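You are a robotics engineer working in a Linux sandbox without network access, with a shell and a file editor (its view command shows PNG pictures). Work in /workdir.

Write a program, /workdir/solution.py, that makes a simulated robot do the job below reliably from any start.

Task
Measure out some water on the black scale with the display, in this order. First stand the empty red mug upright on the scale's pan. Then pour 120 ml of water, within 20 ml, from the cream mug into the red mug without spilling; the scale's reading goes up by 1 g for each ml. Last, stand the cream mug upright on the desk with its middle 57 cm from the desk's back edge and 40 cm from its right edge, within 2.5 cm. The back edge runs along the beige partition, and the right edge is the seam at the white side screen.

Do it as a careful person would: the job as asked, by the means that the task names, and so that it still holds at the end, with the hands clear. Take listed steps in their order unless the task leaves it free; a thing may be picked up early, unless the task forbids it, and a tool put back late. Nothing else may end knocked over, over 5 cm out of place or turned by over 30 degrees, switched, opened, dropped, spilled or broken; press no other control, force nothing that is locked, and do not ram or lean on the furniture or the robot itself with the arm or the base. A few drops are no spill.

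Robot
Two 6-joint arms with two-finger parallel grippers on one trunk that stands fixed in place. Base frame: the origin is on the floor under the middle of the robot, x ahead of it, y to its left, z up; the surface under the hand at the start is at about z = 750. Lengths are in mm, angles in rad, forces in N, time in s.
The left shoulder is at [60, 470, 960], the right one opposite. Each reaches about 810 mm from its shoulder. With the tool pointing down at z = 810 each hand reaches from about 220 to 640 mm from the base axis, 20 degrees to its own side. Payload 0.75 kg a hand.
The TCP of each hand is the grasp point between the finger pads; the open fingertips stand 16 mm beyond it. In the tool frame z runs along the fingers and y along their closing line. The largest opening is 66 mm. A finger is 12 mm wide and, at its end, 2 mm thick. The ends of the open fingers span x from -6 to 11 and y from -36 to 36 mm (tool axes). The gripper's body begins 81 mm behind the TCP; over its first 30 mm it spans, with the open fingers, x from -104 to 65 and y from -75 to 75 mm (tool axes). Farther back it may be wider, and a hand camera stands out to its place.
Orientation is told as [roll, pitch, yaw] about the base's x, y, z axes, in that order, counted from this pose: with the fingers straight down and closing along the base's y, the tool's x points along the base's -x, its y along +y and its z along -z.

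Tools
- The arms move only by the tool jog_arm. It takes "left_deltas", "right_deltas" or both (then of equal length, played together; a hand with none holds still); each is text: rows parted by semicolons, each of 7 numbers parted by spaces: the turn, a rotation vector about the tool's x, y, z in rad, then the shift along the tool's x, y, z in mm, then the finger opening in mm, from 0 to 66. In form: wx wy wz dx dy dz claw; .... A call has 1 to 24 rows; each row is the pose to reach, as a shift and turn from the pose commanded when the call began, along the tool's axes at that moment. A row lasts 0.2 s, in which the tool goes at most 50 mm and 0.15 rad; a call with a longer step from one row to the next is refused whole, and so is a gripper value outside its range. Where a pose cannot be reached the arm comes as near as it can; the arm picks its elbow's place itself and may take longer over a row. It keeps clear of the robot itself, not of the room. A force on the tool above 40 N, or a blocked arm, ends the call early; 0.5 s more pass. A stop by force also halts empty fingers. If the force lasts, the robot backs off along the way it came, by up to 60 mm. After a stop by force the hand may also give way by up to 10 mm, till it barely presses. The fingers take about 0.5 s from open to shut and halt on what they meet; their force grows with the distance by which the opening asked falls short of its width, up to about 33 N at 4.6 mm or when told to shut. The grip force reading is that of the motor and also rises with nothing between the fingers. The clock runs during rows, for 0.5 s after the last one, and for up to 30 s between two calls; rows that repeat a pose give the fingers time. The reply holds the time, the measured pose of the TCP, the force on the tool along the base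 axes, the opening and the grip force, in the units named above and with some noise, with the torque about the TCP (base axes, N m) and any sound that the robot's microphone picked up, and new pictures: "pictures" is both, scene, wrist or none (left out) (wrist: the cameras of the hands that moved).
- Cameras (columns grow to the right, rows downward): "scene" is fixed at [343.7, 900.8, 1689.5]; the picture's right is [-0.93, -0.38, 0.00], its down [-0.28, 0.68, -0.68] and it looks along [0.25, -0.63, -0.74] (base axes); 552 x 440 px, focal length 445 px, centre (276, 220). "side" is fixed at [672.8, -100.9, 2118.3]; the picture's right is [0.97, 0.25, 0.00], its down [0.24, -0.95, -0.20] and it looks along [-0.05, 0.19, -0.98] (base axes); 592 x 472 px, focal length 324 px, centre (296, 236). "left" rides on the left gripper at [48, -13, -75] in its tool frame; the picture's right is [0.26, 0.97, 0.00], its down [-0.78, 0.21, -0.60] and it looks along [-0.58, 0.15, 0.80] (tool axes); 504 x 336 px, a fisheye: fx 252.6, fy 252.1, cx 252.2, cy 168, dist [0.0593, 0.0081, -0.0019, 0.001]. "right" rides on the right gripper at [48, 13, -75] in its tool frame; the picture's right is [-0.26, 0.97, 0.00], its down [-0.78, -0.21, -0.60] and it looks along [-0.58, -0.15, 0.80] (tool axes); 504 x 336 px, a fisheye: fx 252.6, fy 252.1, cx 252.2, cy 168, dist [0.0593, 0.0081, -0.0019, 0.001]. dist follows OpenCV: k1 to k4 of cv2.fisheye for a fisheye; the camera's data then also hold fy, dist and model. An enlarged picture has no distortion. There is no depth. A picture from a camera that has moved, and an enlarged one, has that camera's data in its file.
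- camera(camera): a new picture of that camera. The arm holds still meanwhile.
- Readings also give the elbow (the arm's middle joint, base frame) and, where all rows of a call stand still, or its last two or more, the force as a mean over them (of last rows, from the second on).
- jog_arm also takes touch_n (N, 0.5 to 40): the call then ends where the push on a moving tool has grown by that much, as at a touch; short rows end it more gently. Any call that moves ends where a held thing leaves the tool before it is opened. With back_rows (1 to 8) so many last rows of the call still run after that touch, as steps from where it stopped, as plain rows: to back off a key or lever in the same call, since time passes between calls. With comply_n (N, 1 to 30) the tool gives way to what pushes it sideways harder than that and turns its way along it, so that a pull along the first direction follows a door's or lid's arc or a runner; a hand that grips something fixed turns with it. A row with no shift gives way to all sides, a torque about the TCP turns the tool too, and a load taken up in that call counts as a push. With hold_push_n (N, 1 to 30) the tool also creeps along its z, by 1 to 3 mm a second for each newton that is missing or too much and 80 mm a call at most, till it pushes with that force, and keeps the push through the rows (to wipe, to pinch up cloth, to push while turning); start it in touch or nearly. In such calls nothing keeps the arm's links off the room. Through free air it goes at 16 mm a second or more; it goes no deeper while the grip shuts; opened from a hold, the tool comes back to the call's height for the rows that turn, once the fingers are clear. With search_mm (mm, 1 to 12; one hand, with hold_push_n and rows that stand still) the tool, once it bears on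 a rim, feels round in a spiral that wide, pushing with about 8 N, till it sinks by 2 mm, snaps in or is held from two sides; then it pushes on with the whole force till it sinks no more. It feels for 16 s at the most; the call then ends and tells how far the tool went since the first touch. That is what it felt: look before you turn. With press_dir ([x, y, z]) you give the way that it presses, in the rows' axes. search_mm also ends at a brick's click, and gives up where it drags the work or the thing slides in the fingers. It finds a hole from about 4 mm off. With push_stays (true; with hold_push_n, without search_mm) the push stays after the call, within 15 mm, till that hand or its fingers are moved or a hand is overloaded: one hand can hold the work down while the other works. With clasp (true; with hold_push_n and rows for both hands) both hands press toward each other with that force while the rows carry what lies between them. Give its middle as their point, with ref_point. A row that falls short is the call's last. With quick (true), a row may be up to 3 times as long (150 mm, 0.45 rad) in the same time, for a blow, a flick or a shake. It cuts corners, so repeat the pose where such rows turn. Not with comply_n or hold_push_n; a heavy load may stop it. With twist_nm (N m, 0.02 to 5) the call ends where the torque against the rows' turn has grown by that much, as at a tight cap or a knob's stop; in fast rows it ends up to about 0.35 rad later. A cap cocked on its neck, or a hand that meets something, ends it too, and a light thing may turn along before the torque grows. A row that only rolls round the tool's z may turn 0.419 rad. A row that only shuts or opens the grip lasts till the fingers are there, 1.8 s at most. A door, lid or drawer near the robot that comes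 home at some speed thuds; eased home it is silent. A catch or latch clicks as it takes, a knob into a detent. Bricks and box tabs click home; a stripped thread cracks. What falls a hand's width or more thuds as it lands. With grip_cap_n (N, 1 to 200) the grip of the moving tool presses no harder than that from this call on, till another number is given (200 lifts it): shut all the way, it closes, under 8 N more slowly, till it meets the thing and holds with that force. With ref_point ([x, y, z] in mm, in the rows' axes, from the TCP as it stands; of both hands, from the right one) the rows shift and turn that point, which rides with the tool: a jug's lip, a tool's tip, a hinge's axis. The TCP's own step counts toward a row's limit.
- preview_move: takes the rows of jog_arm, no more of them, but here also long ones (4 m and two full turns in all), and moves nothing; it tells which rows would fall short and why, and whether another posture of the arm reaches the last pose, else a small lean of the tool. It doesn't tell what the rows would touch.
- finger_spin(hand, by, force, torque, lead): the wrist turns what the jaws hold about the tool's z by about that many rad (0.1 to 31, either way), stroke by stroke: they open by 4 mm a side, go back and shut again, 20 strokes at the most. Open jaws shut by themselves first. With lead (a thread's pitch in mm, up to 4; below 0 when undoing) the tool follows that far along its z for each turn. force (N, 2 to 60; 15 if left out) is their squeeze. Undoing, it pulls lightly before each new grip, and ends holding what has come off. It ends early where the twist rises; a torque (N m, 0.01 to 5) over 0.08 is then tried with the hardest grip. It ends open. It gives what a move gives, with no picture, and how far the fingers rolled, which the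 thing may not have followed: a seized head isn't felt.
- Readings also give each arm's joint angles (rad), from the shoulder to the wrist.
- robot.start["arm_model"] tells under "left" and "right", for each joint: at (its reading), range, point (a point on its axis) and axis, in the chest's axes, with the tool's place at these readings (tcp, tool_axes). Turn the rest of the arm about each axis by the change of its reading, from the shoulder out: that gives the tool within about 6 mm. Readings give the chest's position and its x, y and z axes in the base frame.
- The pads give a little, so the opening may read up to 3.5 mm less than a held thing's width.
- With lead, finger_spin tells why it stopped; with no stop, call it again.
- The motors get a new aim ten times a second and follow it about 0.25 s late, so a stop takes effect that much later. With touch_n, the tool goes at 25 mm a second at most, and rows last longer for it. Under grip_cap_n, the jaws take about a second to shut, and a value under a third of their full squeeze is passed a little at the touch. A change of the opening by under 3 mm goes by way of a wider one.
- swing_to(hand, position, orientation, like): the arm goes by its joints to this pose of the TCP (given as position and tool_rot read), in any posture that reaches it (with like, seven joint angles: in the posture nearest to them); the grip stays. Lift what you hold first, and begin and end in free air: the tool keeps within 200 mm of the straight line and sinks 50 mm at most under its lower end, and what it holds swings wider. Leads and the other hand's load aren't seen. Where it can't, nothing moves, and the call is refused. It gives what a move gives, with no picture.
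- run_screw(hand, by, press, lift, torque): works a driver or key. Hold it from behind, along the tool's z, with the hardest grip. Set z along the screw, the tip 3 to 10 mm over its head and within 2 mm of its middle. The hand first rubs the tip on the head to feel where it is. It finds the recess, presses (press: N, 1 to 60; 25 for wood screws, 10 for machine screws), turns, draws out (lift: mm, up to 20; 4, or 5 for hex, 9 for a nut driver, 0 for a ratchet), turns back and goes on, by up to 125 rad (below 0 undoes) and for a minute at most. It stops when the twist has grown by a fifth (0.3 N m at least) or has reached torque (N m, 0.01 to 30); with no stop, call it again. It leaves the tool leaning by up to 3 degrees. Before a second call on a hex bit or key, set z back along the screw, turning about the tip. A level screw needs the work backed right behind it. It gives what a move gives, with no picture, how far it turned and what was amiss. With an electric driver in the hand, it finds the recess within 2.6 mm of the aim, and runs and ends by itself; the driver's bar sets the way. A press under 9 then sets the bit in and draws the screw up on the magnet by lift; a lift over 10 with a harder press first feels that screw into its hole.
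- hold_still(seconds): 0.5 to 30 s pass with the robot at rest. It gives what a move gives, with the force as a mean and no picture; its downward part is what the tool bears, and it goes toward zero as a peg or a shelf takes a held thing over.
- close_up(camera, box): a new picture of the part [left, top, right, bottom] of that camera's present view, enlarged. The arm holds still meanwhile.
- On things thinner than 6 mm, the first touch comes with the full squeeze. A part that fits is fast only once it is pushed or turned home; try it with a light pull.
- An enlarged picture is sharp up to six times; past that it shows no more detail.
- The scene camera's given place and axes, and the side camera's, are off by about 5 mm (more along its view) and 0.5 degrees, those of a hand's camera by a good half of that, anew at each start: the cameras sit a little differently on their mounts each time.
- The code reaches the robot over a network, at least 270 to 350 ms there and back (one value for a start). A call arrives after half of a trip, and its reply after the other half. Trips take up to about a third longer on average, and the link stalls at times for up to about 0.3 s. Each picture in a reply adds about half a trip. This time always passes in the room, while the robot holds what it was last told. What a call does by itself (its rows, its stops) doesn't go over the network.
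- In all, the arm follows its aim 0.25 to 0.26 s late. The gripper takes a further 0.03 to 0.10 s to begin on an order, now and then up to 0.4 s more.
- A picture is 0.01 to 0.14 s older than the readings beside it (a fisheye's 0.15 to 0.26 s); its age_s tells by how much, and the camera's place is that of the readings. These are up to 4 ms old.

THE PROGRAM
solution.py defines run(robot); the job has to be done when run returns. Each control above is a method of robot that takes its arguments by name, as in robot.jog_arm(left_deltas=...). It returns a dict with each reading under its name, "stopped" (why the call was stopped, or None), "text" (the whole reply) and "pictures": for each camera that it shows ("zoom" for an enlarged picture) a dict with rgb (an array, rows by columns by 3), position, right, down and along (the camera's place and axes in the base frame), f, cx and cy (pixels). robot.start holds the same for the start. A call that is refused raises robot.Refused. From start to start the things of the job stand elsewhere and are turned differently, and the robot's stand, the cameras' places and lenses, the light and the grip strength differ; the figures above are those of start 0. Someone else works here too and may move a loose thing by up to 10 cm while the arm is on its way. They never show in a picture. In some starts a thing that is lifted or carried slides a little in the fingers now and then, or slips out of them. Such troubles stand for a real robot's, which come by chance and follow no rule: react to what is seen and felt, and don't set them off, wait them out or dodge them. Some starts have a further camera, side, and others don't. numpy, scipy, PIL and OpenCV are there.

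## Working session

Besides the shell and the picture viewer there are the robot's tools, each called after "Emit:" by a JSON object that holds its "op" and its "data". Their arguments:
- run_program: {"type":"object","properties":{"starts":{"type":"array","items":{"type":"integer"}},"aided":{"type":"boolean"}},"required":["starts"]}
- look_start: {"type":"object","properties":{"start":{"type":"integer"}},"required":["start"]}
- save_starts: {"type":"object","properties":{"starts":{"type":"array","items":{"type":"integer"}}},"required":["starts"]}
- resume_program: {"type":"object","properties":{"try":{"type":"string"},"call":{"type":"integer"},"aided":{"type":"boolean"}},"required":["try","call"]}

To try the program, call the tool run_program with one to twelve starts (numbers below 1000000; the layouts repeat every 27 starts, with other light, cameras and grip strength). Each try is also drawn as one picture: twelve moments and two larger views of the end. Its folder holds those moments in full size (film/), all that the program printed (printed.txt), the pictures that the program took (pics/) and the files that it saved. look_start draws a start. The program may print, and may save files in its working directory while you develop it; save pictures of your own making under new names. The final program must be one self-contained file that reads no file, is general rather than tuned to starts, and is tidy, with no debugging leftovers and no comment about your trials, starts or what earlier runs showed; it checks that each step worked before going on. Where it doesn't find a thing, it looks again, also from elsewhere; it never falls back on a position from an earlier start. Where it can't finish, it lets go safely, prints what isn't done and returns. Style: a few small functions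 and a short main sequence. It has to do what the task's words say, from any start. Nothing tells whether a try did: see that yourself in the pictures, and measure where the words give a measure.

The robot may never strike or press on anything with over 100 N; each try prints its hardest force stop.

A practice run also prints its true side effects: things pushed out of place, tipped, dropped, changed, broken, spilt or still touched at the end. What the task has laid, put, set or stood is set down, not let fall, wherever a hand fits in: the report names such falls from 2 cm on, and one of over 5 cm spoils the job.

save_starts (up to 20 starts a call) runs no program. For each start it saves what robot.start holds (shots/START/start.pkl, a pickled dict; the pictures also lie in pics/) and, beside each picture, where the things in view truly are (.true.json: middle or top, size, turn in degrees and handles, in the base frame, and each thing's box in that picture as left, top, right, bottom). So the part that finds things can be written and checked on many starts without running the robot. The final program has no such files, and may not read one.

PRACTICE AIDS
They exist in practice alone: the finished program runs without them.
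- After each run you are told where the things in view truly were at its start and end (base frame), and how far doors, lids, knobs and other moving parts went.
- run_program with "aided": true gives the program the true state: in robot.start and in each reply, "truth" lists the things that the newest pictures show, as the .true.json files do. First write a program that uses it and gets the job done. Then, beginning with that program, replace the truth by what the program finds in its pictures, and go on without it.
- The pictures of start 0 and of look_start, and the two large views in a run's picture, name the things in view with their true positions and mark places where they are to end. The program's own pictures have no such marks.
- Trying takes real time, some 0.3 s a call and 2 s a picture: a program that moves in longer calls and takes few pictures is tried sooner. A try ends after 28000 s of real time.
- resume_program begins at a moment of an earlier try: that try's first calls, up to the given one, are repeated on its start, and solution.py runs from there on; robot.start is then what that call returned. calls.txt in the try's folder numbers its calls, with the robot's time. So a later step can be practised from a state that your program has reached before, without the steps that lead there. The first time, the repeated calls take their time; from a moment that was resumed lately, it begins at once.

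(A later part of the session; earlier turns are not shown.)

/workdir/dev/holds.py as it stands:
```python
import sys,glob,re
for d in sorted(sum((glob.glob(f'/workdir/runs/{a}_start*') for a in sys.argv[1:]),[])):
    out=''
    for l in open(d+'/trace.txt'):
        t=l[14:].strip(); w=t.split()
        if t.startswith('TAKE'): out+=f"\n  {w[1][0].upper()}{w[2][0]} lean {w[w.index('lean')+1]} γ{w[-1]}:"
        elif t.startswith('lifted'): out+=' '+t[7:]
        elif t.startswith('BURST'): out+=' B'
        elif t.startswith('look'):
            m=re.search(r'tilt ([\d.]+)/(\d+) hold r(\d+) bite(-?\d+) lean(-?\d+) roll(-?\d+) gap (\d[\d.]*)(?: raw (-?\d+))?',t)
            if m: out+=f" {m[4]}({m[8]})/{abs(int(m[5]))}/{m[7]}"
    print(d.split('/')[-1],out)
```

Emit:
{"op": "run_program", "data": {"starts": [189,216,243,190,191,198,205,185,186,187,188,192], "aided": true}}

```text
start 189: the program ran to its end; ended at 424 s after 231 calls; force stops 0; side effects: none; picture: runs/039_start189/film.png
truly, at the start (base frame, mm): mug middle [470.0, 107.0, 797.0], turned -16.0 degrees; post scale pan top [672.0, 134.0, 768.0], turned -135.0 degrees; mug middle [545.0, -117.0, 797.0], turned -135.0 degrees; spare desk top [827.0, 36.0, 750.0], turned -135.0 degrees; usb stick middle [368.0, -42.0, 754.0], turned -95.0 degrees; eraser middle [426.0, -129.0, 756.0], turned -135.0 degrees
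truly, at the end (base frame, mm): mug middle [679.0, 137.0, 815.0], turned 0.0 degrees; post scale pan top [672.0, 134.0, 768.0], turned -135.0 degrees; mug middle [563.0, 9.0, 797.0], turned -61.0 degrees; spare desk top [827.0, 36.0, 750.0], turned -135.0 degrees; front right aerial middle [229.0, -719.0, 820.0], turned to -16.2 degrees (shut 0.0, open -75.0); router power plug middle [368.0, -618.0, 777.0], turned -144.0 degrees; sticky note middle [358.0, -689.0, 814.0], turned -133.0 degrees; network plug middle [287.0, -669.0, 779.0], turned -144.0 degrees; front left aerial middle [450.0, -585.0, 799.0], turned to 63.7 degrees (shut 0.0, open 75.0); left aerial middle [452.0, -684.0, 835.0], turned to -11.8 degrees (shut 0.0, open -75.0); rear left aerial middle [485.0, -706.0, 824.0], turned to -0.4 degrees (shut 0.0, open 75.0); wireless router middle [374.0, -746.0, 782.0], turned -144.0 degrees; right aerial middle [262.0, -811.0, 824.0], turned to -5.1 degrees (shut 0.0, open -75.0)
truly, parts that move: front right aerial turns from 0 (shut) to -75 (open) degrees: -16.2 at the start, -16.2 to -16.2 on the way, -16.2 at the end; router power button slides from 0 (shut) to 2 (open) mm: -0 at the start, -0 to -0 on the way, -0 at the end; front left aerial turns from 0 (shut) to 75 (open) degrees: 63.7 at the start, 63.7 to 63.7 on the way, 63.7 at the end; left aerial turns from 0 (shut) to -75 (open) degrees: -11.8 at the start, -11.8 to -11.8 on the way, -11.8 at the end; rear left aerial turns from 0 (shut) to 75 (open) degrees: -0.4 at the start, -0.4 to -0.4 on the way, -0.4 at the end; right aerial turns from 0 (shut) to -75 (open) degrees: -5.1 at the start, -5.1 to -5.1 on the way, -5.1 at the end; post scale tare button slides from 0 (shut) to 2 (open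) mm: -0 at the start, -0 to -0 on the way, -0 at the end
Done: standing the red mug on the scale.
Done: pouring 120 ml (109 ml weighed).
Done: standing the cream mug on its mark.

start 216: the program ran to its end; ended at 415 s after 251 calls; force stops 0; side effects: none; picture: runs/039_start216/film.png
truly, at the start (base frame, mm): mug middle [470.0, 107.0, 797.0], turned -16.0 degrees; post scale pan top [672.0, 134.0, 768.0], turned -135.0 degrees; mug middle [545.0, -117.0, 797.0], turned -135.0 degrees; spare desk top [827.0, 36.0, 750.0], turned -135.0 degrees; usb stick middle [368.0, -42.0, 754.0], turned -95.0 degrees; eraser middle [426.0, -129.0, 756.0], turned -135.0 degrees; post scale tare button middle [559.0, 169.0, 769.0], slid to -0.0 (shut 0.0, open 2.0)
truly, at the end (base frame, mm): mug middle [681.0, 152.0, 815.0], turned 38.0 degrees; post scale pan top [672.0, 134.0, 768.0], turned -135.0 degrees; mug middle [561.0, 7.0, 797.0], turned -65.0 degrees; spare desk top [827.0, 36.0, 750.0], turned -135.0 degrees; front right aerial middle [229.0, -719.0, 820.0], turned to -16.2 degrees (shut 0.0, open -75.0); router power plug middle [368.0, -618.0, 777.0], turned -144.0 degrees; sticky note middle [358.0, -689.0, 814.0], turned -133.0 degrees; network plug middle [287.0, -669.0, 779.0], turned -144.0 degrees; front left aerial middle [450.0, -585.0, 799.0], turned to 63.7 degrees (shut 0.0, open 75.0); pairing button middle [286.0, -742.0, 814.0], slid to -0.0 (shut 0.0, open 2.0); left aerial middle [452.0, -684.0, 835.0], turned to -11.8 degrees (shut 0.0, open -75.0); rear left aerial middle [485.0, -706.0, 824.0], turned to -0.4 degrees (shut 0.0, open 75.0); right aerial middle [262.0, -811.0, 824.0], turned to -5.1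 degrees (shut 0.0, open -75.0); wireless router middle [374.0, -746.0, 782.0], turned -144.0 degrees
truly, parts that move: post scale tare button slides from 0 (shut) to 2 (open) mm: -0 at the start, -0 to -0 on the way, -0 at the end; front right aerial turns from 0 (shut) to -75 (open) degrees: -16.2 at the start, -16.2 to -16.2 on the way, -16.2 at the end; router power button slides from 0 (shut) to 2 (open) mm: -0 at the start, -0 to -0 on the way, -0 at the end; front left aerial turns from 0 (shut) to 75 (open) degrees: 63.7 at the start, 63.7 to 63.7 on the way, 63.7 at the end; wi-fi button slides from 0 (shut) to 2 (open) mm: -0 at the start, -0 to -0 on the way, -0 at the end; left aerial turns from 0 (shut) to -75 (open) degrees: -11.8 at the start, -11.8 to -11.8 on the way, -11.8 at the end; pairing button slides from 0 (shut) to 2 (open) mm: -0 at the start, -0 to -0 on the way, -0 at the end; rear left aerial turns from 0 (shut) to 75 (open) degrees: -0.4 at the start, -0.4 to -0.4 on the way, -0.4 at the end
Done: standing the red mug on the scale.
Done: pouring 120 ml (132 ml weighed).
Done: standing the cream mug on its mark.

start 243: the program ran to its end; ended at 640 s after 339 calls; force stops 0; side effects: none; picture: runs/039_start243/film.png
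truly, at the start (base frame, mm): mug middle [470.0, 107.0, 797.0], turned -16.0 degrees; post scale pan top [672.0, 134.0, 768.0], turned -135.0 degrees; mug middle [545.0, -117.0, 797.0], turned -135.0 degrees; spare desk top [827.0, 36.0, 750.0], turned -135.0 degrees; usb stick middle [368.0, -42.0, 754.0], turned -95.0 degrees; eraser middle [426.0, -129.0, 756.0], turned -135.0 degrees; post scale tare button middle [559.0, 169.0, 769.0], slid to -0.0 (shut 0.0, open 2.0)
truly, at the end (base frame, mm): mug middle [673.0, 145.0, 815.0], turned 11.0 degrees; post scale pan top [672.0, 134.0, 768.0], turned -135.0 degrees; mug middle [557.0, 5.0, 797.0], turned -93.0 degrees; spare desk top [827.0, 36.0, 750.0], turned -135.0 degrees; front right aerial middle [229.0, -719.0, 820.0], turned to -16.2 degrees (shut 0.0, open -75.0); router power plug middle [368.0, -618.0, 777.0], turned -144.0 degrees; sticky note middle [358.0, -689.0, 814.0], turned -133.0 degrees; network plug middle [287.0, -669.0, 779.0], turned -144.0 degrees; front left aerial middle [450.0, -585.0, 799.0], turned to 63.7 degrees (shut 0.0, open 75.0); left aerial middle [452.0, -684.0, 835.0], turned to -11.8 degrees (shut 0.0, open -75.0); rear left aerial middle [485.0, -706.0, 824.0], turned to -0.4 degrees (shut 0.0, open 75.0); wireless router middle [374.0, -746.0, 782.0], turned -144.0 degrees; right aerial middle [262.0, -811.0, 824.0], turned to -5.1 degrees (shut 0.0, open -75.0)
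truly, parts that move: post scale tare button slides from 0 (shut) to 2 (open) mm: -0 at the start, -0 to -0 on the way, -0 at the end; front right aerial turns from 0 (shut) to -75 (open) degrees: -16.2 at the start, -16.2 to -16.2 on the way, -16.2 at the end; front left aerial turns from 0 (shut) to 75 (open) degrees: 63.7 at the start, 63.7 to 63.7 on the way, 63.7 at the end; wi-fi button slides from 0 (shut) to 2 (open) mm: -0 at the start, -0 to -0 on the way, -0 at the end; left aerial turns from 0 (shut) to -75 (open) degrees: -11.8 at the start, -11.8 to -11.8 on the way, -11.8 at the end; pairing button slides from 0 (shut) to 2 (open) mm: -0 at the start, -0 to -0 on the way, -0 at the end; rear left aerial turns from 0 (shut) to 75 (open) degrees: -0.4 at the start, -0.4 to -0.4 on the way, -0.4 at the end; right aerial turns from 0 (shut) to -75 (open) degrees: -5.1 at the start, -5.1 to -5.1 on the way, -5.1 at the end
Trying again, since the left hand cannot set the red mug down at [657. 150. 767.].
Trying again, since the left hand cannot set the red mug down at [657. 150. 767.].
Trying again, since the left hand cannot set the cream mug down at [562.  19. 749.].
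Done: standing the red mug on the scale.
Done: pouring 120 ml (108 ml weighed).
Done: standing the cream mug on its mark.

start 190: the program ran to its end; ended at 539 s after 305 calls; force stops 0; side effects: none; picture: runs/039_start190/film.png
truly, at the start (base frame, mm): mug middle [425.0, 11.0, 797.0], turned 39.0 degrees; post scale pan top [592.0, 73.0, 768.0], turned -135.0 degrees; mug middle [528.0, -158.0, 797.0], turned -135.0 degrees; spare desk top [757.0, -35.0, 750.0], turned -135.0 degrees; usb stick middle [297.0, -113.0, 754.0], turned -95.0 degrees; eraser middle [346.0, -190.0, 756.0], turned -135.0 degrees; post scale tare button middle [479.0, 107.0, 769.0], slid to -0.0 (shut 0.0, open 2.0); post scale middle [579.0, 86.0, 759.0], turned -135.0 degrees
truly, at the end (base frame, mm): mug middle [593.0, 96.0, 815.0], turned 79.0 degrees; post scale pan top [592.0, 73.0, 768.0], turned -135.0 degrees; mug middle [498.0, -53.0, 797.0], turned -23.0 degrees; spare desk top [757.0, -35.0, 750.0], turned -135.0 degrees; front left aerial middle [379.0, -656.0, 799.0], turned to 63.7 degrees (shut 0.0, open 75.0); router power plug middle [298.0, -689.0, 777.0], turned -144.0 degrees; sticky note middle [287.0, -760.0, 814.0], turned -133.0 degrees; left aerial middle [382.0, -755.0, 835.0], turned to -11.8 degrees (shut 0.0, open -75.0); network plug middle [216.0, -740.0, 779.0], turned -144.0 degrees; front right aerial middle [158.0, -789.0, 820.0], turned to -16.2 degrees (shut 0.0, open -75.0); wi-fi button middle [238.0, -796.0, 814.0], slid to -0.0 (shut 0.0, open 2.0); rear left aerial middle [414.0, -777.0, 824.0], turned to -0.4 degrees (shut 0.0, open 75.0); pairing button middle [216.0, -813.0, 814.0], slid to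 -0.0 (shut 0.0, open 2.0)
truly, parts that move: post scale tare button slides from 0 (shut) to 2 (open) mm: -0 at the start, -0 to -0 on the way, -0 at the end; router power button slides from 0 (shut) to 2 (open) mm: -0 at the start, -0 to -0 on the way, -0 at the end; left aerial turns from 0 (shut) to -75 (open) degrees: -11.8 at the start, -11.8 to -11.8 on the way, -11.8 at the end; wi-fi button slides from 0 (shut) to 2 (open) mm: -0 at the start, -0 to -0 on the way, -0 at the end; front right aerial turns from 0 (shut) to -75 (open) degrees: -16.2 at the start, -16.2 to -16.2 on the way, -16.2 at the end; rear left aerial turns from 0 (shut) to 75 (open) degrees: -0.4 at the start, -0.4 to -0.4 on the way, -0.4 at the end; pairing button slides from 0 (shut) to 2 (open) mm: -0 at the start, -0 to -0 on the way, -0 at the end; front left aerial turns from 0 (shut) to 75 (open) degrees: 63.7 at the start, 63.7 to 63.7 on the way, 63.7 at the end
Trying again, since the left hand cannot set the cream mug down at [491. -48. 750.].
Done: standing the red mug on the scale.
Done: pouring 120 ml (125 ml weighed).
Done: standing the cream mug on its mark.

start 191: the program ran to its end; ended at 534 s after 294 calls; force stops 0; side effects: none; picture: runs/039_start191/film.png
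truly, at the start (base frame, mm): mug middle [382.0, 31.0, 797.0], turned 73.0 degrees; post scale pan top [612.0, 53.0, 768.0], turned -135.0 degrees; mug middle [513.0, -187.0, 797.0], turned -135.0 degrees; spare desk top [757.0, -35.0, 750.0], turned -135.0 degrees; usb stick middle [297.0, -113.0, 754.0], turned -95.0 degrees; eraser middle [366.0, -210.0, 756.0], turned -135.0 degrees; post scale tare button middle [499.0, 88.0, 769.0], slid to -0.0 (shut 0.0, open 2.0); post scale middle [599.0, 66.0, 759.0], turned -135.0 degrees
truly, at the end (base frame, mm): mug middle [613.0, 77.0, 815.0], turned 52.0 degrees; post scale pan top [612.0, 53.0, 768.0], turned -135.0 degrees; mug middle [482.0, -53.0, 797.0], turned 173.0 degrees; spare desk top [757.0, -35.0, 750.0], turned -135.0 degrees; front left aerial middle [379.0, -656.0, 799.0], turned to 63.7 degrees (shut 0.0, open 75.0); router power plug middle [298.0, -689.0, 777.0], turned -144.0 degrees; sticky note middle [287.0, -760.0, 814.0], turned -133.0 degrees; left aerial middle [382.0, -755.0, 835.0], turned to -11.8 degrees (shut 0.0, open -75.0); network plug middle [216.0, -740.0, 779.0], turned -144.0 degrees; front right aerial middle [158.0, -789.0, 820.0], turned to -16.2 degrees (shut 0.0, open -75.0); wi-fi button middle [238.0, -796.0, 814.0], slid to -0.0 (shut 0.0, open 2.0); eraser middle [366.0, -210.0, 756.0], turned -135.0 degrees; rear left aerial middle [414.0, -777.0, 824.0], turned to -0.4 degrees (shut 0.0, open 75.0)
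truly, parts that move: post scale tare button slides from 0 (shut) to 2 (open) mm: -0 at the start, -0 to -0 on the way, -0 at the end; front left aerial turns from 0 (shut) to 75 (open) degrees: 63.7 at the start, 63.7 to 63.7 on the way, 63.7 at the end; router power button slides from 0 (shut) to 2 (open) mm: -0 at the start, -0 to -0 on the way, -0 at the end; left aerial turns from 0 (shut) to -75 (open) degrees: -11.8 at the start, -11.8 to -11.8 on the way, -11.8 at the end; wi-fi button slides from 0 (shut) to 2 (open) mm: -0 at the start, -0 to -0 on the way, -0 at the end; front right aerial turns from 0 (shut) to -75 (open) degrees: -16.2 at the start, -16.2 to -16.2 on the way, -16.2 at the end; rear left aerial turns from 0 (shut) to 75 (open) degrees: -0.4 at the start, -0.4 to -0.4 on the way, -0.4 at the end; pairing button slides from 0 (shut) to 2 (open) mm: -0 at the start, -0 to -0 on the way, -0 at the end
Trying again, since the left hand cannot set the cream mug down at [490. -55. 750.].
Done: standing the red mug on the scale.
Done: pouring 120 ml (130 ml weighed).
Done: standing the cream mug on its mark.

start 198: the program ran to its end; ended at 478 s after 280 calls; force stops 0; side effects: none; picture: runs/039_start198/film.png
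truly, at the start (base frame, mm): mug middle [377.0, -2.0, 797.0], turned 163.0 degrees; post scale pan top [600.0, 64.0, 768.0], turned -135.0 degrees; mug middle [431.0, -127.0, 797.0], turned -135.0 degrees; spare desk top [757.0, -35.0, 750.0], turned -135.0 degrees; post scale tare button middle [488.0, 99.0, 769.0], slid to -0.0 (shut 0.0, open 2.0); eraser middle [354.0, -199.0, 756.0], turned -135.0 degrees; usb stick middle [297.0, -113.0, 754.0], turned -95.0 degrees; post scale middle [588.0, 77.0, 759.0], turned -135.0 degrees
truly, at the end (base frame, mm): mug middle [573.0, 78.0, 815.0], turned 179.0 degrees; post scale pan top [600.0, 64.0, 768.0], turned -135.0 degrees; mug middle [481.0, -52.0, 797.0], turned 178.0 degrees; spare desk top [757.0, -35.0, 750.0], turned -135.0 degrees; front left aerial middle [379.0, -656.0, 799.0], turned to 63.7 degrees (shut 0.0, open 75.0); router power plug middle [298.0, -689.0, 777.0], turned -144.0 degrees; sticky note middle [287.0, -760.0, 814.0], turned -133.0 degrees; left aerial middle [382.0, -755.0, 835.0], turned to -11.8 degrees (shut 0.0, open -75.0); network plug middle [216.0, -740.0, 779.0], turned -144.0 degrees; wi-fi button middle [238.0, -796.0, 814.0], slid to -0.0 (shut 0.0, open 2.0); front right aerial middle [158.0, -789.0, 820.0], turned to -16.2 degrees (shut 0.0, open -75.0); rear left aerial middle [414.0, -777.0, 824.0], turned to -0.4 degrees (shut 0.0, open 75.0); pairing button middle [216.0, -813.0, 814.0], slid to -0.0 (shut 0.0, open 2.0); eraser middle [354.0, -199.0, 756.0], turned -135.0 degrees
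truly, parts that move: post scale tare button slides from 0 (shut) to 2 (open) mm: -0 at the start, -0 to -0 on the way, -0 at the end; front left aerial turns from 0 (shut) to 75 (open) degrees: 63.7 at the start, 63.7 to 63.7 on the way, 63.7 at the end; router power button slides from 0 (shut) to 2 (open) mm: -0 at the start, -0 to -0 on the way, -0 at the end; left aerial turns from 0 (shut) to -75 (open) degrees: -11.8 at the start, -11.8 to -11.8 on the way, -11.8 at the end; wi-fi button slides from 0 (shut) to 2 (open) mm: -0 at the start, -0 to -0 on the way, -0 at the end; front right aerial turns from 0 (shut) to -75 (open) degrees: -16.2 at the start, -16.2 to -16.2 on the way, -16.2 at the end; rear left aerial turns from 0 (shut) to 75 (open) degrees: -0.4 at the start, -0.4 to -0.4 on the way, -0.4 at the end; pairing button slides from 0 (shut) to 2 (open) mm: -0 at the start, -0 to -0 on the way, -0 at the end
Trying again, since the left hand cannot set the cream mug down at [496. -55. 750.].
Done: standing the red mug on the scale.
Done: pouring 120 ml (121 ml weighed).
Done: standing the cream mug on its mark.

start 205: the program ran to its end; ended at 431 s after 247 calls; force stops 0; side effects: none; picture: runs/039_start205/film.png
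truly, at the start (base frame, mm): mug middle [401.0, 30.0, 797.0], turned -62.0 degrees; post scale pan top [611.0, 54.0, 768.0], turned -135.0 degrees; mug middle [489.0, -209.0, 797.0], turned -135.0 degrees; spare desk top [757.0, -35.0, 750.0], turned -135.0 degrees; usb stick middle [297.0, -113.0, 754.0], turned -95.0 degrees; eraser middle [365.0, -209.0, 756.0], turned -135.0 degrees; post scale tare button middle [499.0, 88.0, 769.0], slid to -0.0 (shut 0.0, open 2.0); post scale middle [598.0, 66.0, 759.0], turned -135.0 degrees
truly, at the end (base frame, mm): mug middle [616.0, 71.0, 815.0], turned 20.0 degrees; post scale pan top [611.0, 54.0, 768.0], turned -135.0 degrees; mug middle [486.0, -62.0, 797.0], turned -100.0 degrees; spare desk top [757.0, -35.0, 750.0], turned -135.0 degrees; front left aerial middle [379.0, -656.0, 799.0], turned to 63.7 degrees (shut 0.0, open 75.0); router power plug middle [298.0, -689.0, 777.0], turned -144.0 degrees; sticky note middle [287.0, -760.0, 814.0], turned -133.0 degrees; left aerial middle [382.0, -755.0, 835.0], turned to -11.8 degrees (shut 0.0, open -75.0); network plug middle [216.0, -740.0, 779.0], turned -144.0 degrees; front right aerial middle [158.0, -789.0, 820.0], turned to -16.2 degrees (shut 0.0, open -75.0); wi-fi button middle [238.0, -796.0, 814.0], slid to -0.0 (shut 0.0, open 2.0); pairing button middle [216.0, -813.0, 814.0], slid to -0.0 (shut 0.0, open 2.0); rear left aerial middle [414.0, -777.0, 824.0], turned to -0.4 degrees (shut 0.0, open 75.0); eraser middle [365.0, -209.0, 756.0], turned -135.0 degrees
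truly, parts that move: post scale tare button slides from 0 (shut) to 2 (open) mm: -0 at the start, -0 to -0 on the way, -0 at the end; router power button slides from 0 (shut) to 2 (open) mm: -0 at the start, -0 to -0 on the way, -0 at the end; left aerial turns from 0 (shut) to -75 (open) degrees: -11.8 at the start, -11.8 to -11.8 on the way, -11.8 at the end; wi-fi button slides from 0 (shut) to 2 (open) mm: -0 at the start, -0 to -0 on the way, -0 at the end; front right aerial turns from 0 (shut) to -75 (open) degrees: -16.2 at the start, -16.2 to -16.2 on the way, -16.2 at the end; rear left aerial turns from 0 (shut) to 75 (open) degrees: -0.4 at the start, -0.4 to -0.4 on the way, -0.4 at the end; front left aerial turns from 0 (shut) to 75 (open) degrees: 63.7 at the start, 63.7 to 63.7 on the way, 63.7 at the end; pairing button slides from 0 (shut) to 2 (open) mm: -0 at the start, -0 to -0 on the way, -0 at the end
Done: standing the red mug on the scale.
Done: pouring 120 ml (126 ml weighed).
Done: standing the cream mug on its mark.

start 185: the program ran to its end; ended at 316 s after 193 calls; force stops 0; side effects: none; picture: runs/039_start185/film.png
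truly, at the start (base frame, mm): mug middle [278.0, 142.0, 797.0], turned 86.0 degrees; post scale pan top [377.0, 320.0, 768.0], turned -90.0 degrees; mug middle [466.0, 47.0, 797.0], turned -90.0 degrees; spare desk top [560.0, 360.0, 750.0], turned -90.0 degrees; usb stick middle [290.0, -20.0, 754.0], turned -50.0 degrees; eraser middle [389.0, -40.0, 756.0], turned -90.0 degrees; post scale tare button middle [273.0, 265.0, 769.0], slid to -0.0 (shut 0.0, open 2.0); post scale middle [359.0, 320.0, 759.0], turned -90.0 degrees
truly, at the end (base frame, mm): mug middle [372.0, 335.0, 815.0], turned 115.0 degrees; post scale pan top [377.0, 320.0, 768.0], turned -90.0 degrees; mug middle [381.0, 145.0, 797.0], turned -81.0 degrees; spare desk top [560.0, 360.0, 750.0], turned -90.0 degrees; post scale middle [359.0, 320.0, 759.0], turned -90.0 degrees; post scale tare button middle [273.0, 265.0, 769.0], slid to -0.0 (shut 0.0, open 2.0); microfibre cloth middle [351.0, 679.0, 753.0], its own corners [[174.0, 833.0, 743.0], [198.0, 511.0, 754.0], [520.0, 531.0, 753.0], [494.0, 853.0, 755.0]], 100% lying open; lid middle [550.0, 760.0, 960.0], turned -90.0 degrees
truly, parts that move: post scale tare button slides from 0 (shut) to 2 (open) mm: -0 at the start, -0 to -0 on the way, -0 at the end
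Done: standing the red mug on the scale.
Done: pouring 120 ml (123 ml weighed).
Done: standing the cream mug on its mark.

start 186: the program ran to its end; ended at 307 s after 184 calls; force stops 0; side effects: none; picture: runs/039_start186/film.png
truly, at the start (base frame, mm): mug middle [280.0, 143.0, 797.0], turned -168.0 degrees; post scale pan top [436.0, 320.0, 768.0], turned -90.0 degrees; mug middle [363.0, 9.0, 797.0], turned -90.0 degrees; spare desk top [510.0, 360.0, 750.0], turned -90.0 degrees; front right aerial middle [620.0, -597.0, 820.0], turned to -16.2 degrees (shut 0.0, open -75.0); network plug middle [626.0, -521.0, 779.0], turned -99.0 degrees; router power plug middle [648.0, -427.0, 777.0], turned -99.0 degrees; sticky note middle [690.0, -484.0, 814.0], turned -88.0 degrees; post scale tare button middle [332.0, 265.0, 769.0], slid to -0.0 (shut 0.0, open 2.0); front left aerial middle [682.0, -346.0, 799.0], turned to 63.7 degrees (shut 0.0, open 75.0); post scale middle [418.0, 320.0, 759.0], turned -90.0 degrees; right aerial middle [708.0, -638.0, 824.0], turned to -5.1 degrees (shut 0.0, open -75.0); left aerial middle [753.0, -414.0, 835.0], turned to -11.8 degrees (shut 0.0, open -75.0); wireless router middle [742.0, -514.0, 782.0], turned -99.0 degrees
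truly, at the end (base frame, mm): mug middle [421.0, 325.0, 815.0], turned 169.0 degrees; post scale pan top [436.0, 320.0, 768.0], turned -90.0 degrees; mug middle [334.0, 150.0, 797.0], turned -56.0 degrees; spare desk top [510.0, 360.0, 750.0], turned -90.0 degrees; post scale tare button middle [332.0, 265.0, 769.0], slid to -0.0 (shut 0.0, open 2.0); microfibre cloth middle [301.0, 679.0, 753.0], its own corners [[123.0, 833.0, 743.0], [148.0, 511.0, 754.0], [470.0, 531.0, 753.0], [444.0, 853.0, 755.0]], 100% lying open; post scale middle [418.0, 320.0, 759.0], turned -90.0 degrees; lid middle [500.0, 760.0, 960.0], turned -90.0 degrees
truly, parts that move: front right aerial turns from 0 (shut) to -75 (open) degrees: -16.2 at the start, -16.2 to -16.2 on the way, -16.2 at the end; post scale tare button slides from 0 (shut) to 2 (open) mm: -0 at the start, -0 to -0 on the way, -0 at the end; front left aerial turns from 0 (shut) to 75 (open) degrees: 63.7 at the start, 63.7 to 63.7 on the way, 63.7 at the end; right aerial turns from 0 (shut) to -75 (open) degrees: -5.1 at the start, -5.1 to -5.1 on the way, -5.1 at the end; left aerial turns from 0 (shut) to -75 (open) degrees: -11.8 at the start, -11.8 to -11.8 on the way, -11.8 at the end
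Done: standing the red mug on the scale.
Done: pouring 120 ml (125 ml weighed).
Done: standing the cream mug on its mark.

start 187: the program ran to its end; ended at 281 s after 171 calls; force stops 0; side effects: none; picture: runs/039_start187/film.png
truly, at the start (base frame, mm): mug middle [234.0, 198.0, 797.0], turned -47.0 degrees; post scale pan top [447.0, 320.0, 768.0], turned -90.0 degrees; mug middle [406.0, 82.0, 797.0], turned -90.0 degrees; spare desk top [510.0, 360.0, 750.0], turned -90.0 degrees; front right aerial middle [620.0, -597.0, 820.0], turned to -16.2 degrees (shut 0.0, open -75.0); network plug middle [626.0, -521.0, 779.0], turned -99.0 degrees; router power plug middle [648.0, -427.0, 777.0], turned -99.0 degrees; sticky note middle [690.0, -484.0, 814.0], turned -88.0 degrees; post scale middle [429.0, 320.0, 759.0], turned -90.0 degrees; post scale tare button middle [343.0, 265.0, 769.0], slid to -0.0 (shut 0.0, open 2.0); lid middle [500.0, 760.0, 960.0], turned -90.0 degrees; front left aerial middle [682.0, -346.0, 799.0], turned to 63.7 degrees (shut 0.0, open 75.0); right aerial middle [708.0, -638.0, 824.0], turned to -5.1 degrees (shut 0.0, open -75.0); left aerial middle [753.0, -414.0, 835.0], turned to -11.8 degrees (shut 0.0, open -75.0); microfibre cloth middle [301.0, 679.0, 753.0], its own corners [[123.0, 833.0, 743.0], [148.0, 511.0, 754.0], [470.0, 531.0, 753.0], [444.0, 853.0, 755.0]], 100% lying open; wireless router middle [742.0, -514.0, 782.0], turned -99.0 degrees
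truly, at the end (base frame, mm): mug middle [466.0, 316.0, 815.0], turned -1.0 degrees; post scale pan top [447.0, 320.0, 768.0], turned -90.0 degrees; mug middle [333.0, 145.0, 797.0], turned -69.0 degrees; spare desk top [510.0, 360.0, 750.0], turned -90.0 degrees; post scale tare button middle [343.0, 265.0, 769.0], slid to -0.0 (shut 0.0, open 2.0); lid middle [500.0, 760.0, 960.0], turned -90.0 degrees; microfibre cloth middle [301.0, 679.0, 753.0], its own corners [[123.0, 833.0, 743.0], [148.0, 511.0, 754.0], [470.0, 531.0, 753.0], [444.0, 853.0, 755.0]], 100% lying open; post scale middle [429.0, 320.0, 759.0], turned -90.0 degrees
truly, parts that move: front right aerial turns from 0 (shut) to -75 (open) degrees: -16.2 at the start, -16.2 to -16.2 on the way, -16.2 at the end; post scale tare button slides from 0 (shut) to 2 (open) mm: -0 at the start, -0 to -0 on the way, -0 at the end; front left aerial turns from 0 (shut) to 75 (open) degrees: 63.7 at the start, 63.7 to 63.7 on the way, 63.7 at the end; right aerial turns from 0 (shut) to -75 (open) degrees: -5.1 at the start, -5.1 to -5.1 on the way, -5.1 at the end; left aerial turns from 0 (shut) to -75 (open) degrees: -11.8 at the start, -11.8 to -11.8 on the way, -11.8 at the end
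Done: standing the red mug on the scale.
Done: pouring 120 ml (108 ml weighed).
Done: standing the cream mug on its mark.

start 188: the program ran to its end; ended at 270 s after 166 calls; force stops 0; side effects: none; picture: runs/039_start188/film.png
truly, at the start (base frame, mm): mug middle [271.0, 143.0, 797.0], turned -56.0 degrees; post scale pan top [398.0, 383.0, 768.0], turned -90.0 degrees; mug middle [480.0, 11.0, 797.0], turned -90.0 degrees; spare desk top [510.0, 360.0, 750.0], turned -90.0 degrees; front right aerial middle [620.0, -597.0, 820.0], turned to -16.2 degrees (shut 0.0, open -75.0); network plug middle [626.0, -521.0, 779.0], turned -99.0 degrees; router power plug middle [648.0, -427.0, 777.0], turned -99.0 degrees; sticky note middle [690.0, -484.0, 814.0], turned -88.0 degrees; lid middle [500.0, 760.0, 960.0], turned -90.0 degrees; front left aerial middle [682.0, -346.0, 799.0], turned to 63.7 degrees (shut 0.0, open 75.0); post scale middle [380.0, 383.0, 759.0], turned -90.0 degrees; right aerial middle [708.0, -638.0, 824.0], turned to -5.1 degrees (shut 0.0, open -75.0); left aerial middle [753.0, -414.0, 835.0], turned to -11.8 degrees (shut 0.0, open -75.0); post scale tare button middle [294.0, 328.0, 769.0], slid to -0.0 (shut 0.0, open 2.0); wireless router middle [742.0, -514.0, 782.0], turned -99.0 degrees
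truly, at the end (base frame, mm): mug middle [418.0, 387.0, 815.0], turned 17.0 degrees; post scale pan top [398.0, 383.0, 768.0], turned -90.0 degrees; mug middle [337.0, 143.0, 797.0], turned -36.0 degrees; spare desk top [510.0, 360.0, 750.0], turned -90.0 degrees; post scale tare button middle [294.0, 328.0, 769.0], slid to -0.0 (shut 0.0, open 2.0); post scale middle [380.0, 383.0, 759.0], turned -90.0 degrees; lid middle [500.0, 760.0, 960.0], turned -90.0 degrees; microfibre cloth middle [301.0, 679.0, 753.0], its own corners [[123.0, 833.0, 743.0], [148.0, 511.0, 754.0], [470.0, 531.0, 753.0], [444.0, 853.0, 755.0]], 100% lying open
truly, parts that move: front right aerial turns from 0 (shut) to -75 (open) degrees: -16.2 at the start, -16.2 to -16.2 on the way, -16.2 at the end; front left aerial turns from 0 (shut) to 75 (open) degrees: 63.7 at the start, 63.7 to 63.7 on the way, 63.7 at the end; right aerial turns from 0 (shut) to -75 (open) degrees: -5.1 at the start, -5.1 to -5.1 on the way, -5.1 at the end; left aerial turns from 0 (shut) to -75 (open) degrees: -11.8 at the start, -11.8 to -11.8 on the way, -11.8 at the end; post scale tare button slides from 0 (shut) to 2 (open) mm: -0 at the start, -0 to -0 on the way, -0 at the end
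Done: standing the red mug on the scale.
Done: pouring 120 ml (108 ml weighed).
Done: standing the cream mug on its mark.

start 192: the program ran to its end; ended at 443 s after 272 calls; force stops 0; side effects: none; picture: runs/039_start192/film.png
truly, at the start (base frame, mm): mug middle [224.0, 181.0, 797.0], turned -139.0 degrees; post scale pan top [429.0, 370.0, 768.0], turned -90.0 degrees; mug middle [334.0, 101.0, 797.0], turned -90.0 degrees; spare desk top [510.0, 410.0, 750.0], turned -90.0 degrees; post scale tare button middle [325.0, 315.0, 769.0], slid to -0.0 (shut 0.0, open 2.0); post scale middle [411.0, 370.0, 759.0], turned -90.0 degrees; front right aerial middle [620.0, -547.0, 820.0], turned to -16.2 degrees (shut 0.0, open -75.0); network plug middle [626.0, -471.0, 779.0], turned -99.0 degrees; sticky note middle [690.0, -434.0, 814.0], turned -88.0 degrees; router power plug middle [648.0, -377.0, 777.0], turned -99.0 degrees; right aerial middle [708.0, -588.0, 824.0], turned to -5.1 degrees (shut 0.0, open -75.0); lid middle [500.0, 810.0, 960.0], turned -90.0 degrees
truly, at the end (base frame, mm): mug middle [415.0, 368.0, 815.0], turned -178.0 degrees; post scale pan top [429.0, 370.0, 768.0], turned -90.0 degrees; mug middle [335.0, 191.0, 797.0], turned -75.0 degrees; spare desk top [510.0, 410.0, 750.0], turned -90.0 degrees; post scale tare button middle [325.0, 315.0, 769.0], slid to -0.0 (shut 0.0, open 2.0); post scale middle [411.0, 370.0, 759.0], turned -90.0 degrees; microfibre cloth middle [301.0, 729.0, 753.0], its own corners [[123.0, 883.0, 743.0], [148.0, 561.0, 754.0], [470.0, 581.0, 753.0], [444.0, 903.0, 755.0]], 100% lying open; lid middle [500.0, 810.0, 960.0], turned -90.0 degrees
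truly, parts that move: post scale tare button slides from 0 (shut) to 2 (open) mm: -0 at the start, -0 to -0 on the way, -0 at the end; front right aerial turns from 0 (shut) to -75 (open) degrees: -16.2 at the start, -16.2 to -16.2 on the way, -16.2 at the end; right aerial turns from 0 (shut) to -75 (open) degrees: -5.1 at the start, -5.1 to -5.1 on the way, -5.1 at the end
Trying again, since the cream mug is sliding out of the fingers.
Trying again, since the cream mug is sliding out of the fingers.
Done: standing the red mug on the scale.
Done: pouring 120 ml (124 ml weighed).
Done: standing the cream mug on its mark.
```

```bash
cd /workdir/dev; python sum.py 039; python holds.py 039 | head -40; grep -n "TAKE\|Mishap\|hold r" ../runs/039_start243/trace.txt | cut -c1-250 | head -30
```

```text
039_start185 seam17.3 Rl0 300 Cl15 B67.0/65.6 394 B70.1/69.5 423 t=  313] goal [-0.  4.] (bbox 5, axis 14)
039_start186 seam10.4 Rl0 300 Cl15 B67.0/66.3 404 B69.1/69.1 425 t=  304] goal [-1.  8.] (bbox 4, axis 17)
039_start187 seam7.3 Rl0 300 Cl0 B67.0/66.8 408 t=  279] goal [-0.  4.] (bbox 6, axis 13)
039_start188 seam7.6 Rl0 300 Cl30 B67.0/66.9 408 t=  268] goal [-1. -1.] (bbox 10, axis 9)
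039_start189 seam9.1 Rl45 300 Cr38 Cl45 B67.0/66.8 409 t=  422] goal [7. 4.] (bbox 13, axis 12)
039_start190 seam5.6 Rl38 300 Cr30 Cl45 B67.0/62.3 379 B69.4/69.4 425 [245 !!! Mishap the left hand cannot set the cream mug down at [491. -48. 750.] HIGH Cr30 t=  536] goal [8. 7.] (bbox 17, axis 11)
039_start191 seam9.5 Rl45 300 Cr15 Cl45 B67.0/66.5 402 B69.6/69.6 430 [240 !!! Mishap the left hand cannot set the cream mug down at [490. -55. 750.] Cr30 t=  531] goal [10.  2.] (bbox 3, axis 20)
039_start192 seam15.9 Rl0 300 Cl0 [116 !!! Mishap the cream mug is sliding out of the fingers 300 Cl0 [155 !!! Mishap the cream mug is sliding out of the fingers 300 Cl0 B67.0/66.8 404 B69.5/69.5 424 t=  441] goal [3. 0.] (bbox 10, axis 9)
039_start198 seam7.4 Rl45 300 Cr15 Cl45 B67.0/62.3 387 B68.0/68.0 421 [225 !!! Mishap the left hand cannot set the cream mug down at [496. -55. 750.] Cr30 t=  476] goal [9. 4.] (bbox 4, axis 19)
039_start205 seam6.0 Rl45 300 Cr15 Cl45 B67.0/67.0 405 B69.6/69.4 426 t=  428] goal [6. 4.] (bbox 8, axis 15)
039_start216 seam8.5 Rl45 300 Cr38 Cl45 B67.0/66.9 393 B71.6/71.6 432 t=  413] goal [6. 2.] (bbox 12, axis 11)
039_start243 seam10.5 Rl45 [ 69 !!! Mishap the left hand cannot set the red mug down at [657. 150. 767.] Rl45 [102 !!! Mishap the left hand cannot set the red mug down at [657. 150. 767.] Rl45 300 Cr38 Cl45 HIGH B67.0/67.0 408 [283 !!! Mishap the left hand cannot set the cream mug down at [562.  19. 749.] HIGH Cl45 t=  637] goal [6. 1.] (bbox 11, axis 12)
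039_start185 
  Rl lean 0 γ136: [-0.9  1.  37.9] M 0.85 21(19)/1/5.0 21(23)/1/5.0
  Cl lean 15 γ-71: [-0.5  1.3 33. ] M 1.26 19(17)/13/5.3 18(20)/12/5.3 18(17)/11/5.0 18(17)/11/5.0 B 18(17)/11/4.6 18(17)/11/4.6 B 19(17)/11/4.6 19(18)/11/4.3
039_start186 
  Rl lean 0 γ-131: [ 0.2  2.2 36.1] M 0.79 20(19)/0/4.8 22(23)/0/4.8
  Cl lean 15 γ-61: [-1.1  1.  31.6] M 1.19 21(18)/14/4.2 22(21)/14/4.2 22(21)/14/4.2 B 22(21)/14/4.2 22(21)/14/4.2 B 20(20)/13/4.2 20(18)/14/4.2
039_start187 
  Rl lean 0 γ-94: [-0.4 -1.1 37.9] M 0.73 21(19)/0/4.8 21(20)/0/4.8
  Cl lean 0 γ-74: [-1.1 -0.3 34.4] M 1.16 23(22)/0/4.8 22(23)/0/4.8 22(19)/0/4.8 B 21(18)/0/4.8 22(20)/0/4.8
039_start188 
  Rl lean 0 γ74: [-0.3  0.5 37.1] M 0.77 22(22)/0/5.0 21(22)/0/5.0
  Cl lean 30 γ-59: [-6.8  7.5 32.6] M 1.27 19(20)/24/5.8 19(18)/23/5.8 19(17)/22/5.8 B 19(17)/21/5.8 19(17)/22/5.8
039_start189 
  Rl lean 45 γ-155: [-0.1  1.2 31.3] M 0.97 15(16)/38/8.6 15(17)/39/8.3
  Cr lean 38 γ-103: [-19.2 -14.5  31.4] M 1.26 10(11)/20/4.5 11(12)/18/4.5
  Cl lean 45 γ-85: [-1.1  2.1 30.6] M 1.2 14(11)/37/7.7 14(13)/36/7.7 13(14)/39/7.4 12(12)/38/7.4 B 11(9)/38/7.4 11(10)/33/6.4
039_start190 
  Rl lean 38 γ153: [-0.1  1.2 31.5] M 1.17 21(18)/30/8.4 20(17)/30/8.3
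  Cr lean 30 γ-101: [-0.2 -0.  30.8] M 1.24 17(16)/11/4.9 16(15)/9/4.6
  Cl lean 45 γ-110: [-1.1  1.1 30.8] M 1.22 12(9)/37/8.5 10(8)/28/6.4 8(7)/27/5.5 8(6)/28/5.5 B 8(6)/26/4.8 6(5)/28/4.8 7(5)/27/4.8 8(6)/27/4.8 B 7(5)/27/4.8
  Cr lean 30 γ-156: [-0.4 -0.6 31.8] M 1.15 20(19)/27/7.8 19(18)/10/5.0 19(18)/10/4.9
039_start191 
  Rl lean 45 γ175: [-0.5  1.1 33.6] M 1.13 13(12)/38/8.3 12(13)/38/8.3
  Cr lean 15 γ-84: [-0.2 -0.3 34.6] M 1.21 19(17)/13/4.0 20(19)/13/4.0
  Cl lean 45 γ-70: [ 0.3 -0.4 33.8] M 1.24 11(11)/31/5.8 10(11)/31/5.8 8(11)/28/5.0 8(11)/28/5.0 B 7(9)/26/5.0 5(8)/23/4.0 4(7)/23/4.0 B 6(8)/22/4.0
  Cr lean 30 γ121: [ 0.6 -0.5 36.4] M 1.14 19(21)/25/6.5 19(21)/25/6.5
039_start192 
  Rl lean 0 γ-136: [-0.7 -0.2 36.2] M 0.5 22(23)/1/4.3 17(17)/1/3.5
  Cl lean 0 γ-64: [ 0.3 -1.5 39.9] M 1.02 -3(-2)/5/3.5
  Cl lean 0 γ-64: [ 0.  -0.6 37. ] M 1.01 0(1)/4/3.5
  Cl lean 0 γ-64: [ 0.1  0.6 34.1] M 1.0 21(21)/0/3.5 19(19)/0/3.5 18(18)/0/3.5 B 19(19)/0/3.5 19(19)/0/3.5 B 18(18)/0/3.5 14(13)/3/3.5
039_start198 
  Rl lean 45 γ-105: [ 0.   1.2 33.1] M 1.06 12(12)/39/8.5 11(14)/35/7.2
  Cr lean 15 γ-89: [-1.7 -0.5 33.2] M 1.17 19(20)/14/4.0 -5(-5)/15/4.8
  Cl lean 45 γ-80: [-1.7  2.1 33.3] M 1.23 12(9)/41/8.8 13(13)/38/8.8 10(12)/38/8.0 B 10(12)/37/7.2 10(12)/37/7.2 11(11)/37/7.2 B 9(11)/34/6.8
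  Cr lean 30 γ121: [ 0.7 -0.3 35.5] M 1.14 19(19)/28/7.5 18(20)/28/7.0
039_start205 
  Rl lean 45 γ55: [-0.5  0.5 35.1] M 1.05 11(10)/38/8.2 10(13)/39/8.2
  Cr lean 15 γ-89: [-0.4 -0.8 34.5] M 1.14 22(19)/10/5.0 23(19)/10/5.0
  Cl lean 45 γ-70: [ 0.3  1.8 32.3] M 1.23 11(10)/34/6.6 10(12)/33/6.6 8(8)/35/6.6 9(9)/35/6.6 B 8(7)/34/6.6 8(7)/34/6.6 B 6(5)/33/5.9 3(4)/26/4.6
16:[ 55 t=  100] TAKE red left [420.8 106.4 823.2] lean 45 facing -90 grip-handle -145
19:[ 63 t=  113] look sc si le | scale scsi [ 7  5 -1]| red mug scsile [6 5 0] h5 tilt 7.2/6 hold r33 bite11 lean37 roll9 gap 7.8 raw 10| cream mug scsi [5 3 1] h-0 | play l [-0.   0.   0.  -0.2  0.   0.3]
21:[ 69 t=  124] look sc si le | scale scsi [ 6  5 -1]| red mug scsile [ 6 10  1] h13 tilt 10.4/10 hold r36 bite8 lean28 roll2 gap 4.8 raw 10| cream mug lescsi [5 3 1] h-0 | play l [ 0.1 -0.1 -0.1  0.   0.  -0. ]
22:[ 69 t=  124] !!! Mishap the left hand cannot set the red mug down at [657. 150. 767.]
29:[ 94 t=  177] TAKE red left [420.8 110.3 823.3] lean 45 facing -95 grip-handle -135
32:[102 t=  190] look sc si le | scale sisc [ 6  5 -1]| red mug scsile [8 6 0] h10 tilt 12.4/12 hold r34 bite10 lean32 roll3 gap 6.6 raw 10| cream mug scsi [5 3 1] h-0 | play l [ 0.   0.  -0.  -0.3  0.   0.1]
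33:[102 t=  190] !!! Mishap the left hand cannot set the red mug down at [657. 150. 767.]
40:[131 t=  248] TAKE red left [398.4  47.9 823.1] lean 45 facing -95 grip-handle -125
43:[139 t=  262] look sc si le | scale sisc [ 6  5 -1]| red mug scsile [7 4 0] h5 tilt 5.5/5 hold r36 bite13 lean38 roll7 gap 8.4 raw 12| cream mug scsi [5 3 1] h-0 | play l [ 0.1  0.1 -0.  -0.2  0.1  0.2]
45:[145 t=  273] look sc si le | scale scsi [ 6  5 -1]| red mug scsile [7 7 1] h5 tilt 0.9/1 hold r36 bite10 lean40 roll6 gap 8.4 raw 12| cream mug lescsi [5 3 1] h-0 | play l [ 0.1 -0.1 -0.1  0.1 -0.1 -0.2]
62:[195 t=  362] TAKE cream right [543.2 -68.6 823.3] lean 38 facing 45 grip-handle -103
65:[204 t=  378] look sc si ri | scale scsi [ 6  5 -2]| red mug sisc [7 5 0] h-0| cream mug scsi [-1  6  0] h-24 tilt 16.1/18 hold r36 bite13 lean-22 roll1 gap 4.5 raw 13 | play r [0. 0. 0. 0. 0. 0.]
67:[209 t=  386] look sc si ri | scale scsi [ 6  5 -2]| red mug sisc [7 4 0] h-5| cream mug scsiri [-2  2 -1] h-23 tilt 3.2/2 hold r36 bite14 lean-19 roll2 gap 4.5 raw 14 | play r [-0.4  0.1 -0.1  1.   0.2  0.4]
74:[233 t=  432] TAKE cream left [398.9  13.2 822.5] lean 45 facing -95 grip-handle -95
77:[241 t=  444] look sc si le | scale scsi [ 6  5 -2]| red mug sisc [7 4 0] h-5| cream mug scsile [12  3  0] h18 tilt 10.5/11 hold r34 bite10 lean35 roll2 gap 6.3 raw 9 | play l [ 0.2  0.3 -0.3  0.2 -0.5 -0.1]
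79:[251 t=  467] look sc si le ri | scale si [ 6  6 -2]| red mug riscsi [8 4 0] h-5| cream mug scsileri [9 9 0] h19 tilt 2.7/3 hold r36 bite7 lean31 roll2 gap 5.7 raw 6 | play l [-0.   0.3 -0.3  0.4 -0.  -0.2] | play r [ 0.   0.   0.   0.1  0.2 -0. ]
81:[259 t=  480] look sc si le ri | scale riscsi [ 6  5 -2]| red mug risi [8 6 0] h-1| cream mug scsileri [ 9 10 -4] h16 tilt 34.6/36 hold r35 bite4 lean29 roll1 gap 4.8 raw 3 | play l [ 0.   0.3 -0.2  0.5 -0.5 -0.1] | play r [0.  0.  0.  0.2 0.2 0.1
83:[266 t=  488] look sc si le ri | scale riscsi [ 6  5 -2]| red mug risi [8 6 0] h-1| cream mug scsileri [ 8 10 -4] h16 tilt 33.7/35 hold r35 bite4 lean29 roll1 gap 4.8 raw 3 | play l [ 0.   0.3 -0.2  0.5 -0.5 -0.1] | play r [ 0.  -0.   0.   0.1  0.
85:[273 t=  500] look sc si le ri | scale riscsi [ 6  5 -2]| red mug risi [8 6 0] h-1| cream mug scsileri [ 9  9 -6] h13 tilt 46.0/47 hold r35 bite4 lean27 roll1 gap 4.8 raw 2 | play l [ 0.1  0.2 -0.2 -0.3  0.2 -0.2] | play r [0.  0.  0.  0.2 0.1 0.1
90:[283 t=  530] !!! Mishap the left hand cannot set the cream mug down at [562.  19. 749.]
97:[308 t=  585] TAKE cream left [458.3  39.2 823.1] lean 45 facing -15 grip-handle 155
100:[316 t=  598] look sc si le | scale scsi [ 6  5 -2]| red mug lesisc [8 6 0] h-1| cream mug scsile [ 3  2 -1] h-6 tilt 8.0/9 hold r36 bite11 lean-36 roll4 gap 7.8 raw 10 | play l [-0.   0.1 -0.1  0.6  0.2 -0.1]
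102:[322 t=  608] look sc si le | scale si [ 6  6 -2]| red mug lesisc [8 6 0] h-1| cream mug scsile [4 3 1] h-7 tilt 0.5/1 hold r37 bite11 lean-36 roll3 gap 7.8 raw 11 | play l [-0.1  0.1 -0.4  0.7  0.3  0. ]
```

```bash
cd /workdir/dev; for f in ../runs/03[2-9]*/trace.txt; do echo -n "$(grep -c -i 'seam' $f)/$(grep -c -i 'find_back\|back ' $f) "; done; echo; grep -h -i "seam\|screen\|back " ../runs/037_start171/trace.txt | cut -c1-200; grep -h -i -o "seam.*" ../runs/03[2-9]*/trace.txt | awk '{print $2}' | sort -n | head -12 | tr '\n' ' '; grep -h -i -o "screen.*" ../runs/03[2-9]*/trace.txt | awk '{print $2}' | sort -n | head -12 | tr '\n' ' '; grep -h -i -o "] back.*" ../runs/03[2-9]*/trace.txt | awk '{print $3}' | sort -n | head -12 | tr '\n' ' '
```

```text
1/2 1/2 1/2 1/2 1/2 1/2 1/2 1/2 1/2 1/2 1/2 1/2 1/2 1/2 1/2 1/2 1/2 1/2 1/2 1/2 1/2 1/2 1/2 1/2 1/2 1/4 2/4 1/2 1/2 1/4 1/3 1/2 1/2 1/2 1/4 2/4 1/2 1/2 1/2 1/2 1/2 1/2 1/2 1/2 1/2 1/2 1/4 1/2 1/2 1/2 1/2 1/2 1/2 1/2 1/2 1/2 1/2 1/2 1/2 1/2 1/2 1/2 1/2 1/2 1/2 1/2 1/2 1/2 1/2 1/2 1/2 1/2 1/2 1/2 1/2 1/2 1/2 1/2 1/2 1/2 1/2 1/2 
[ 17 t=   34] find_back 32.4 [904.  333.6 749.9]
[ 17 t=   34] find_screen 1.8 [511.5 -44.6 749.9]
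[ 32 t=   66] find_back 39.8 [907.6 336.5 749.8]
[ 32 t=   66] find_screen 1.8 [512.4 -46.  749.8]
[ 32 t=   66] find_seam 2.7 [503.  -55.  749.8]
1.9 1.9 2.0 2.4 2.5 2.7 2.7 2.8 3.1 3.1 3.2 3.2 0.0 0.0 0.0 0.0 0.1 0.1 0.1 0.2 0.2 0.2 0.2 0.6 
```

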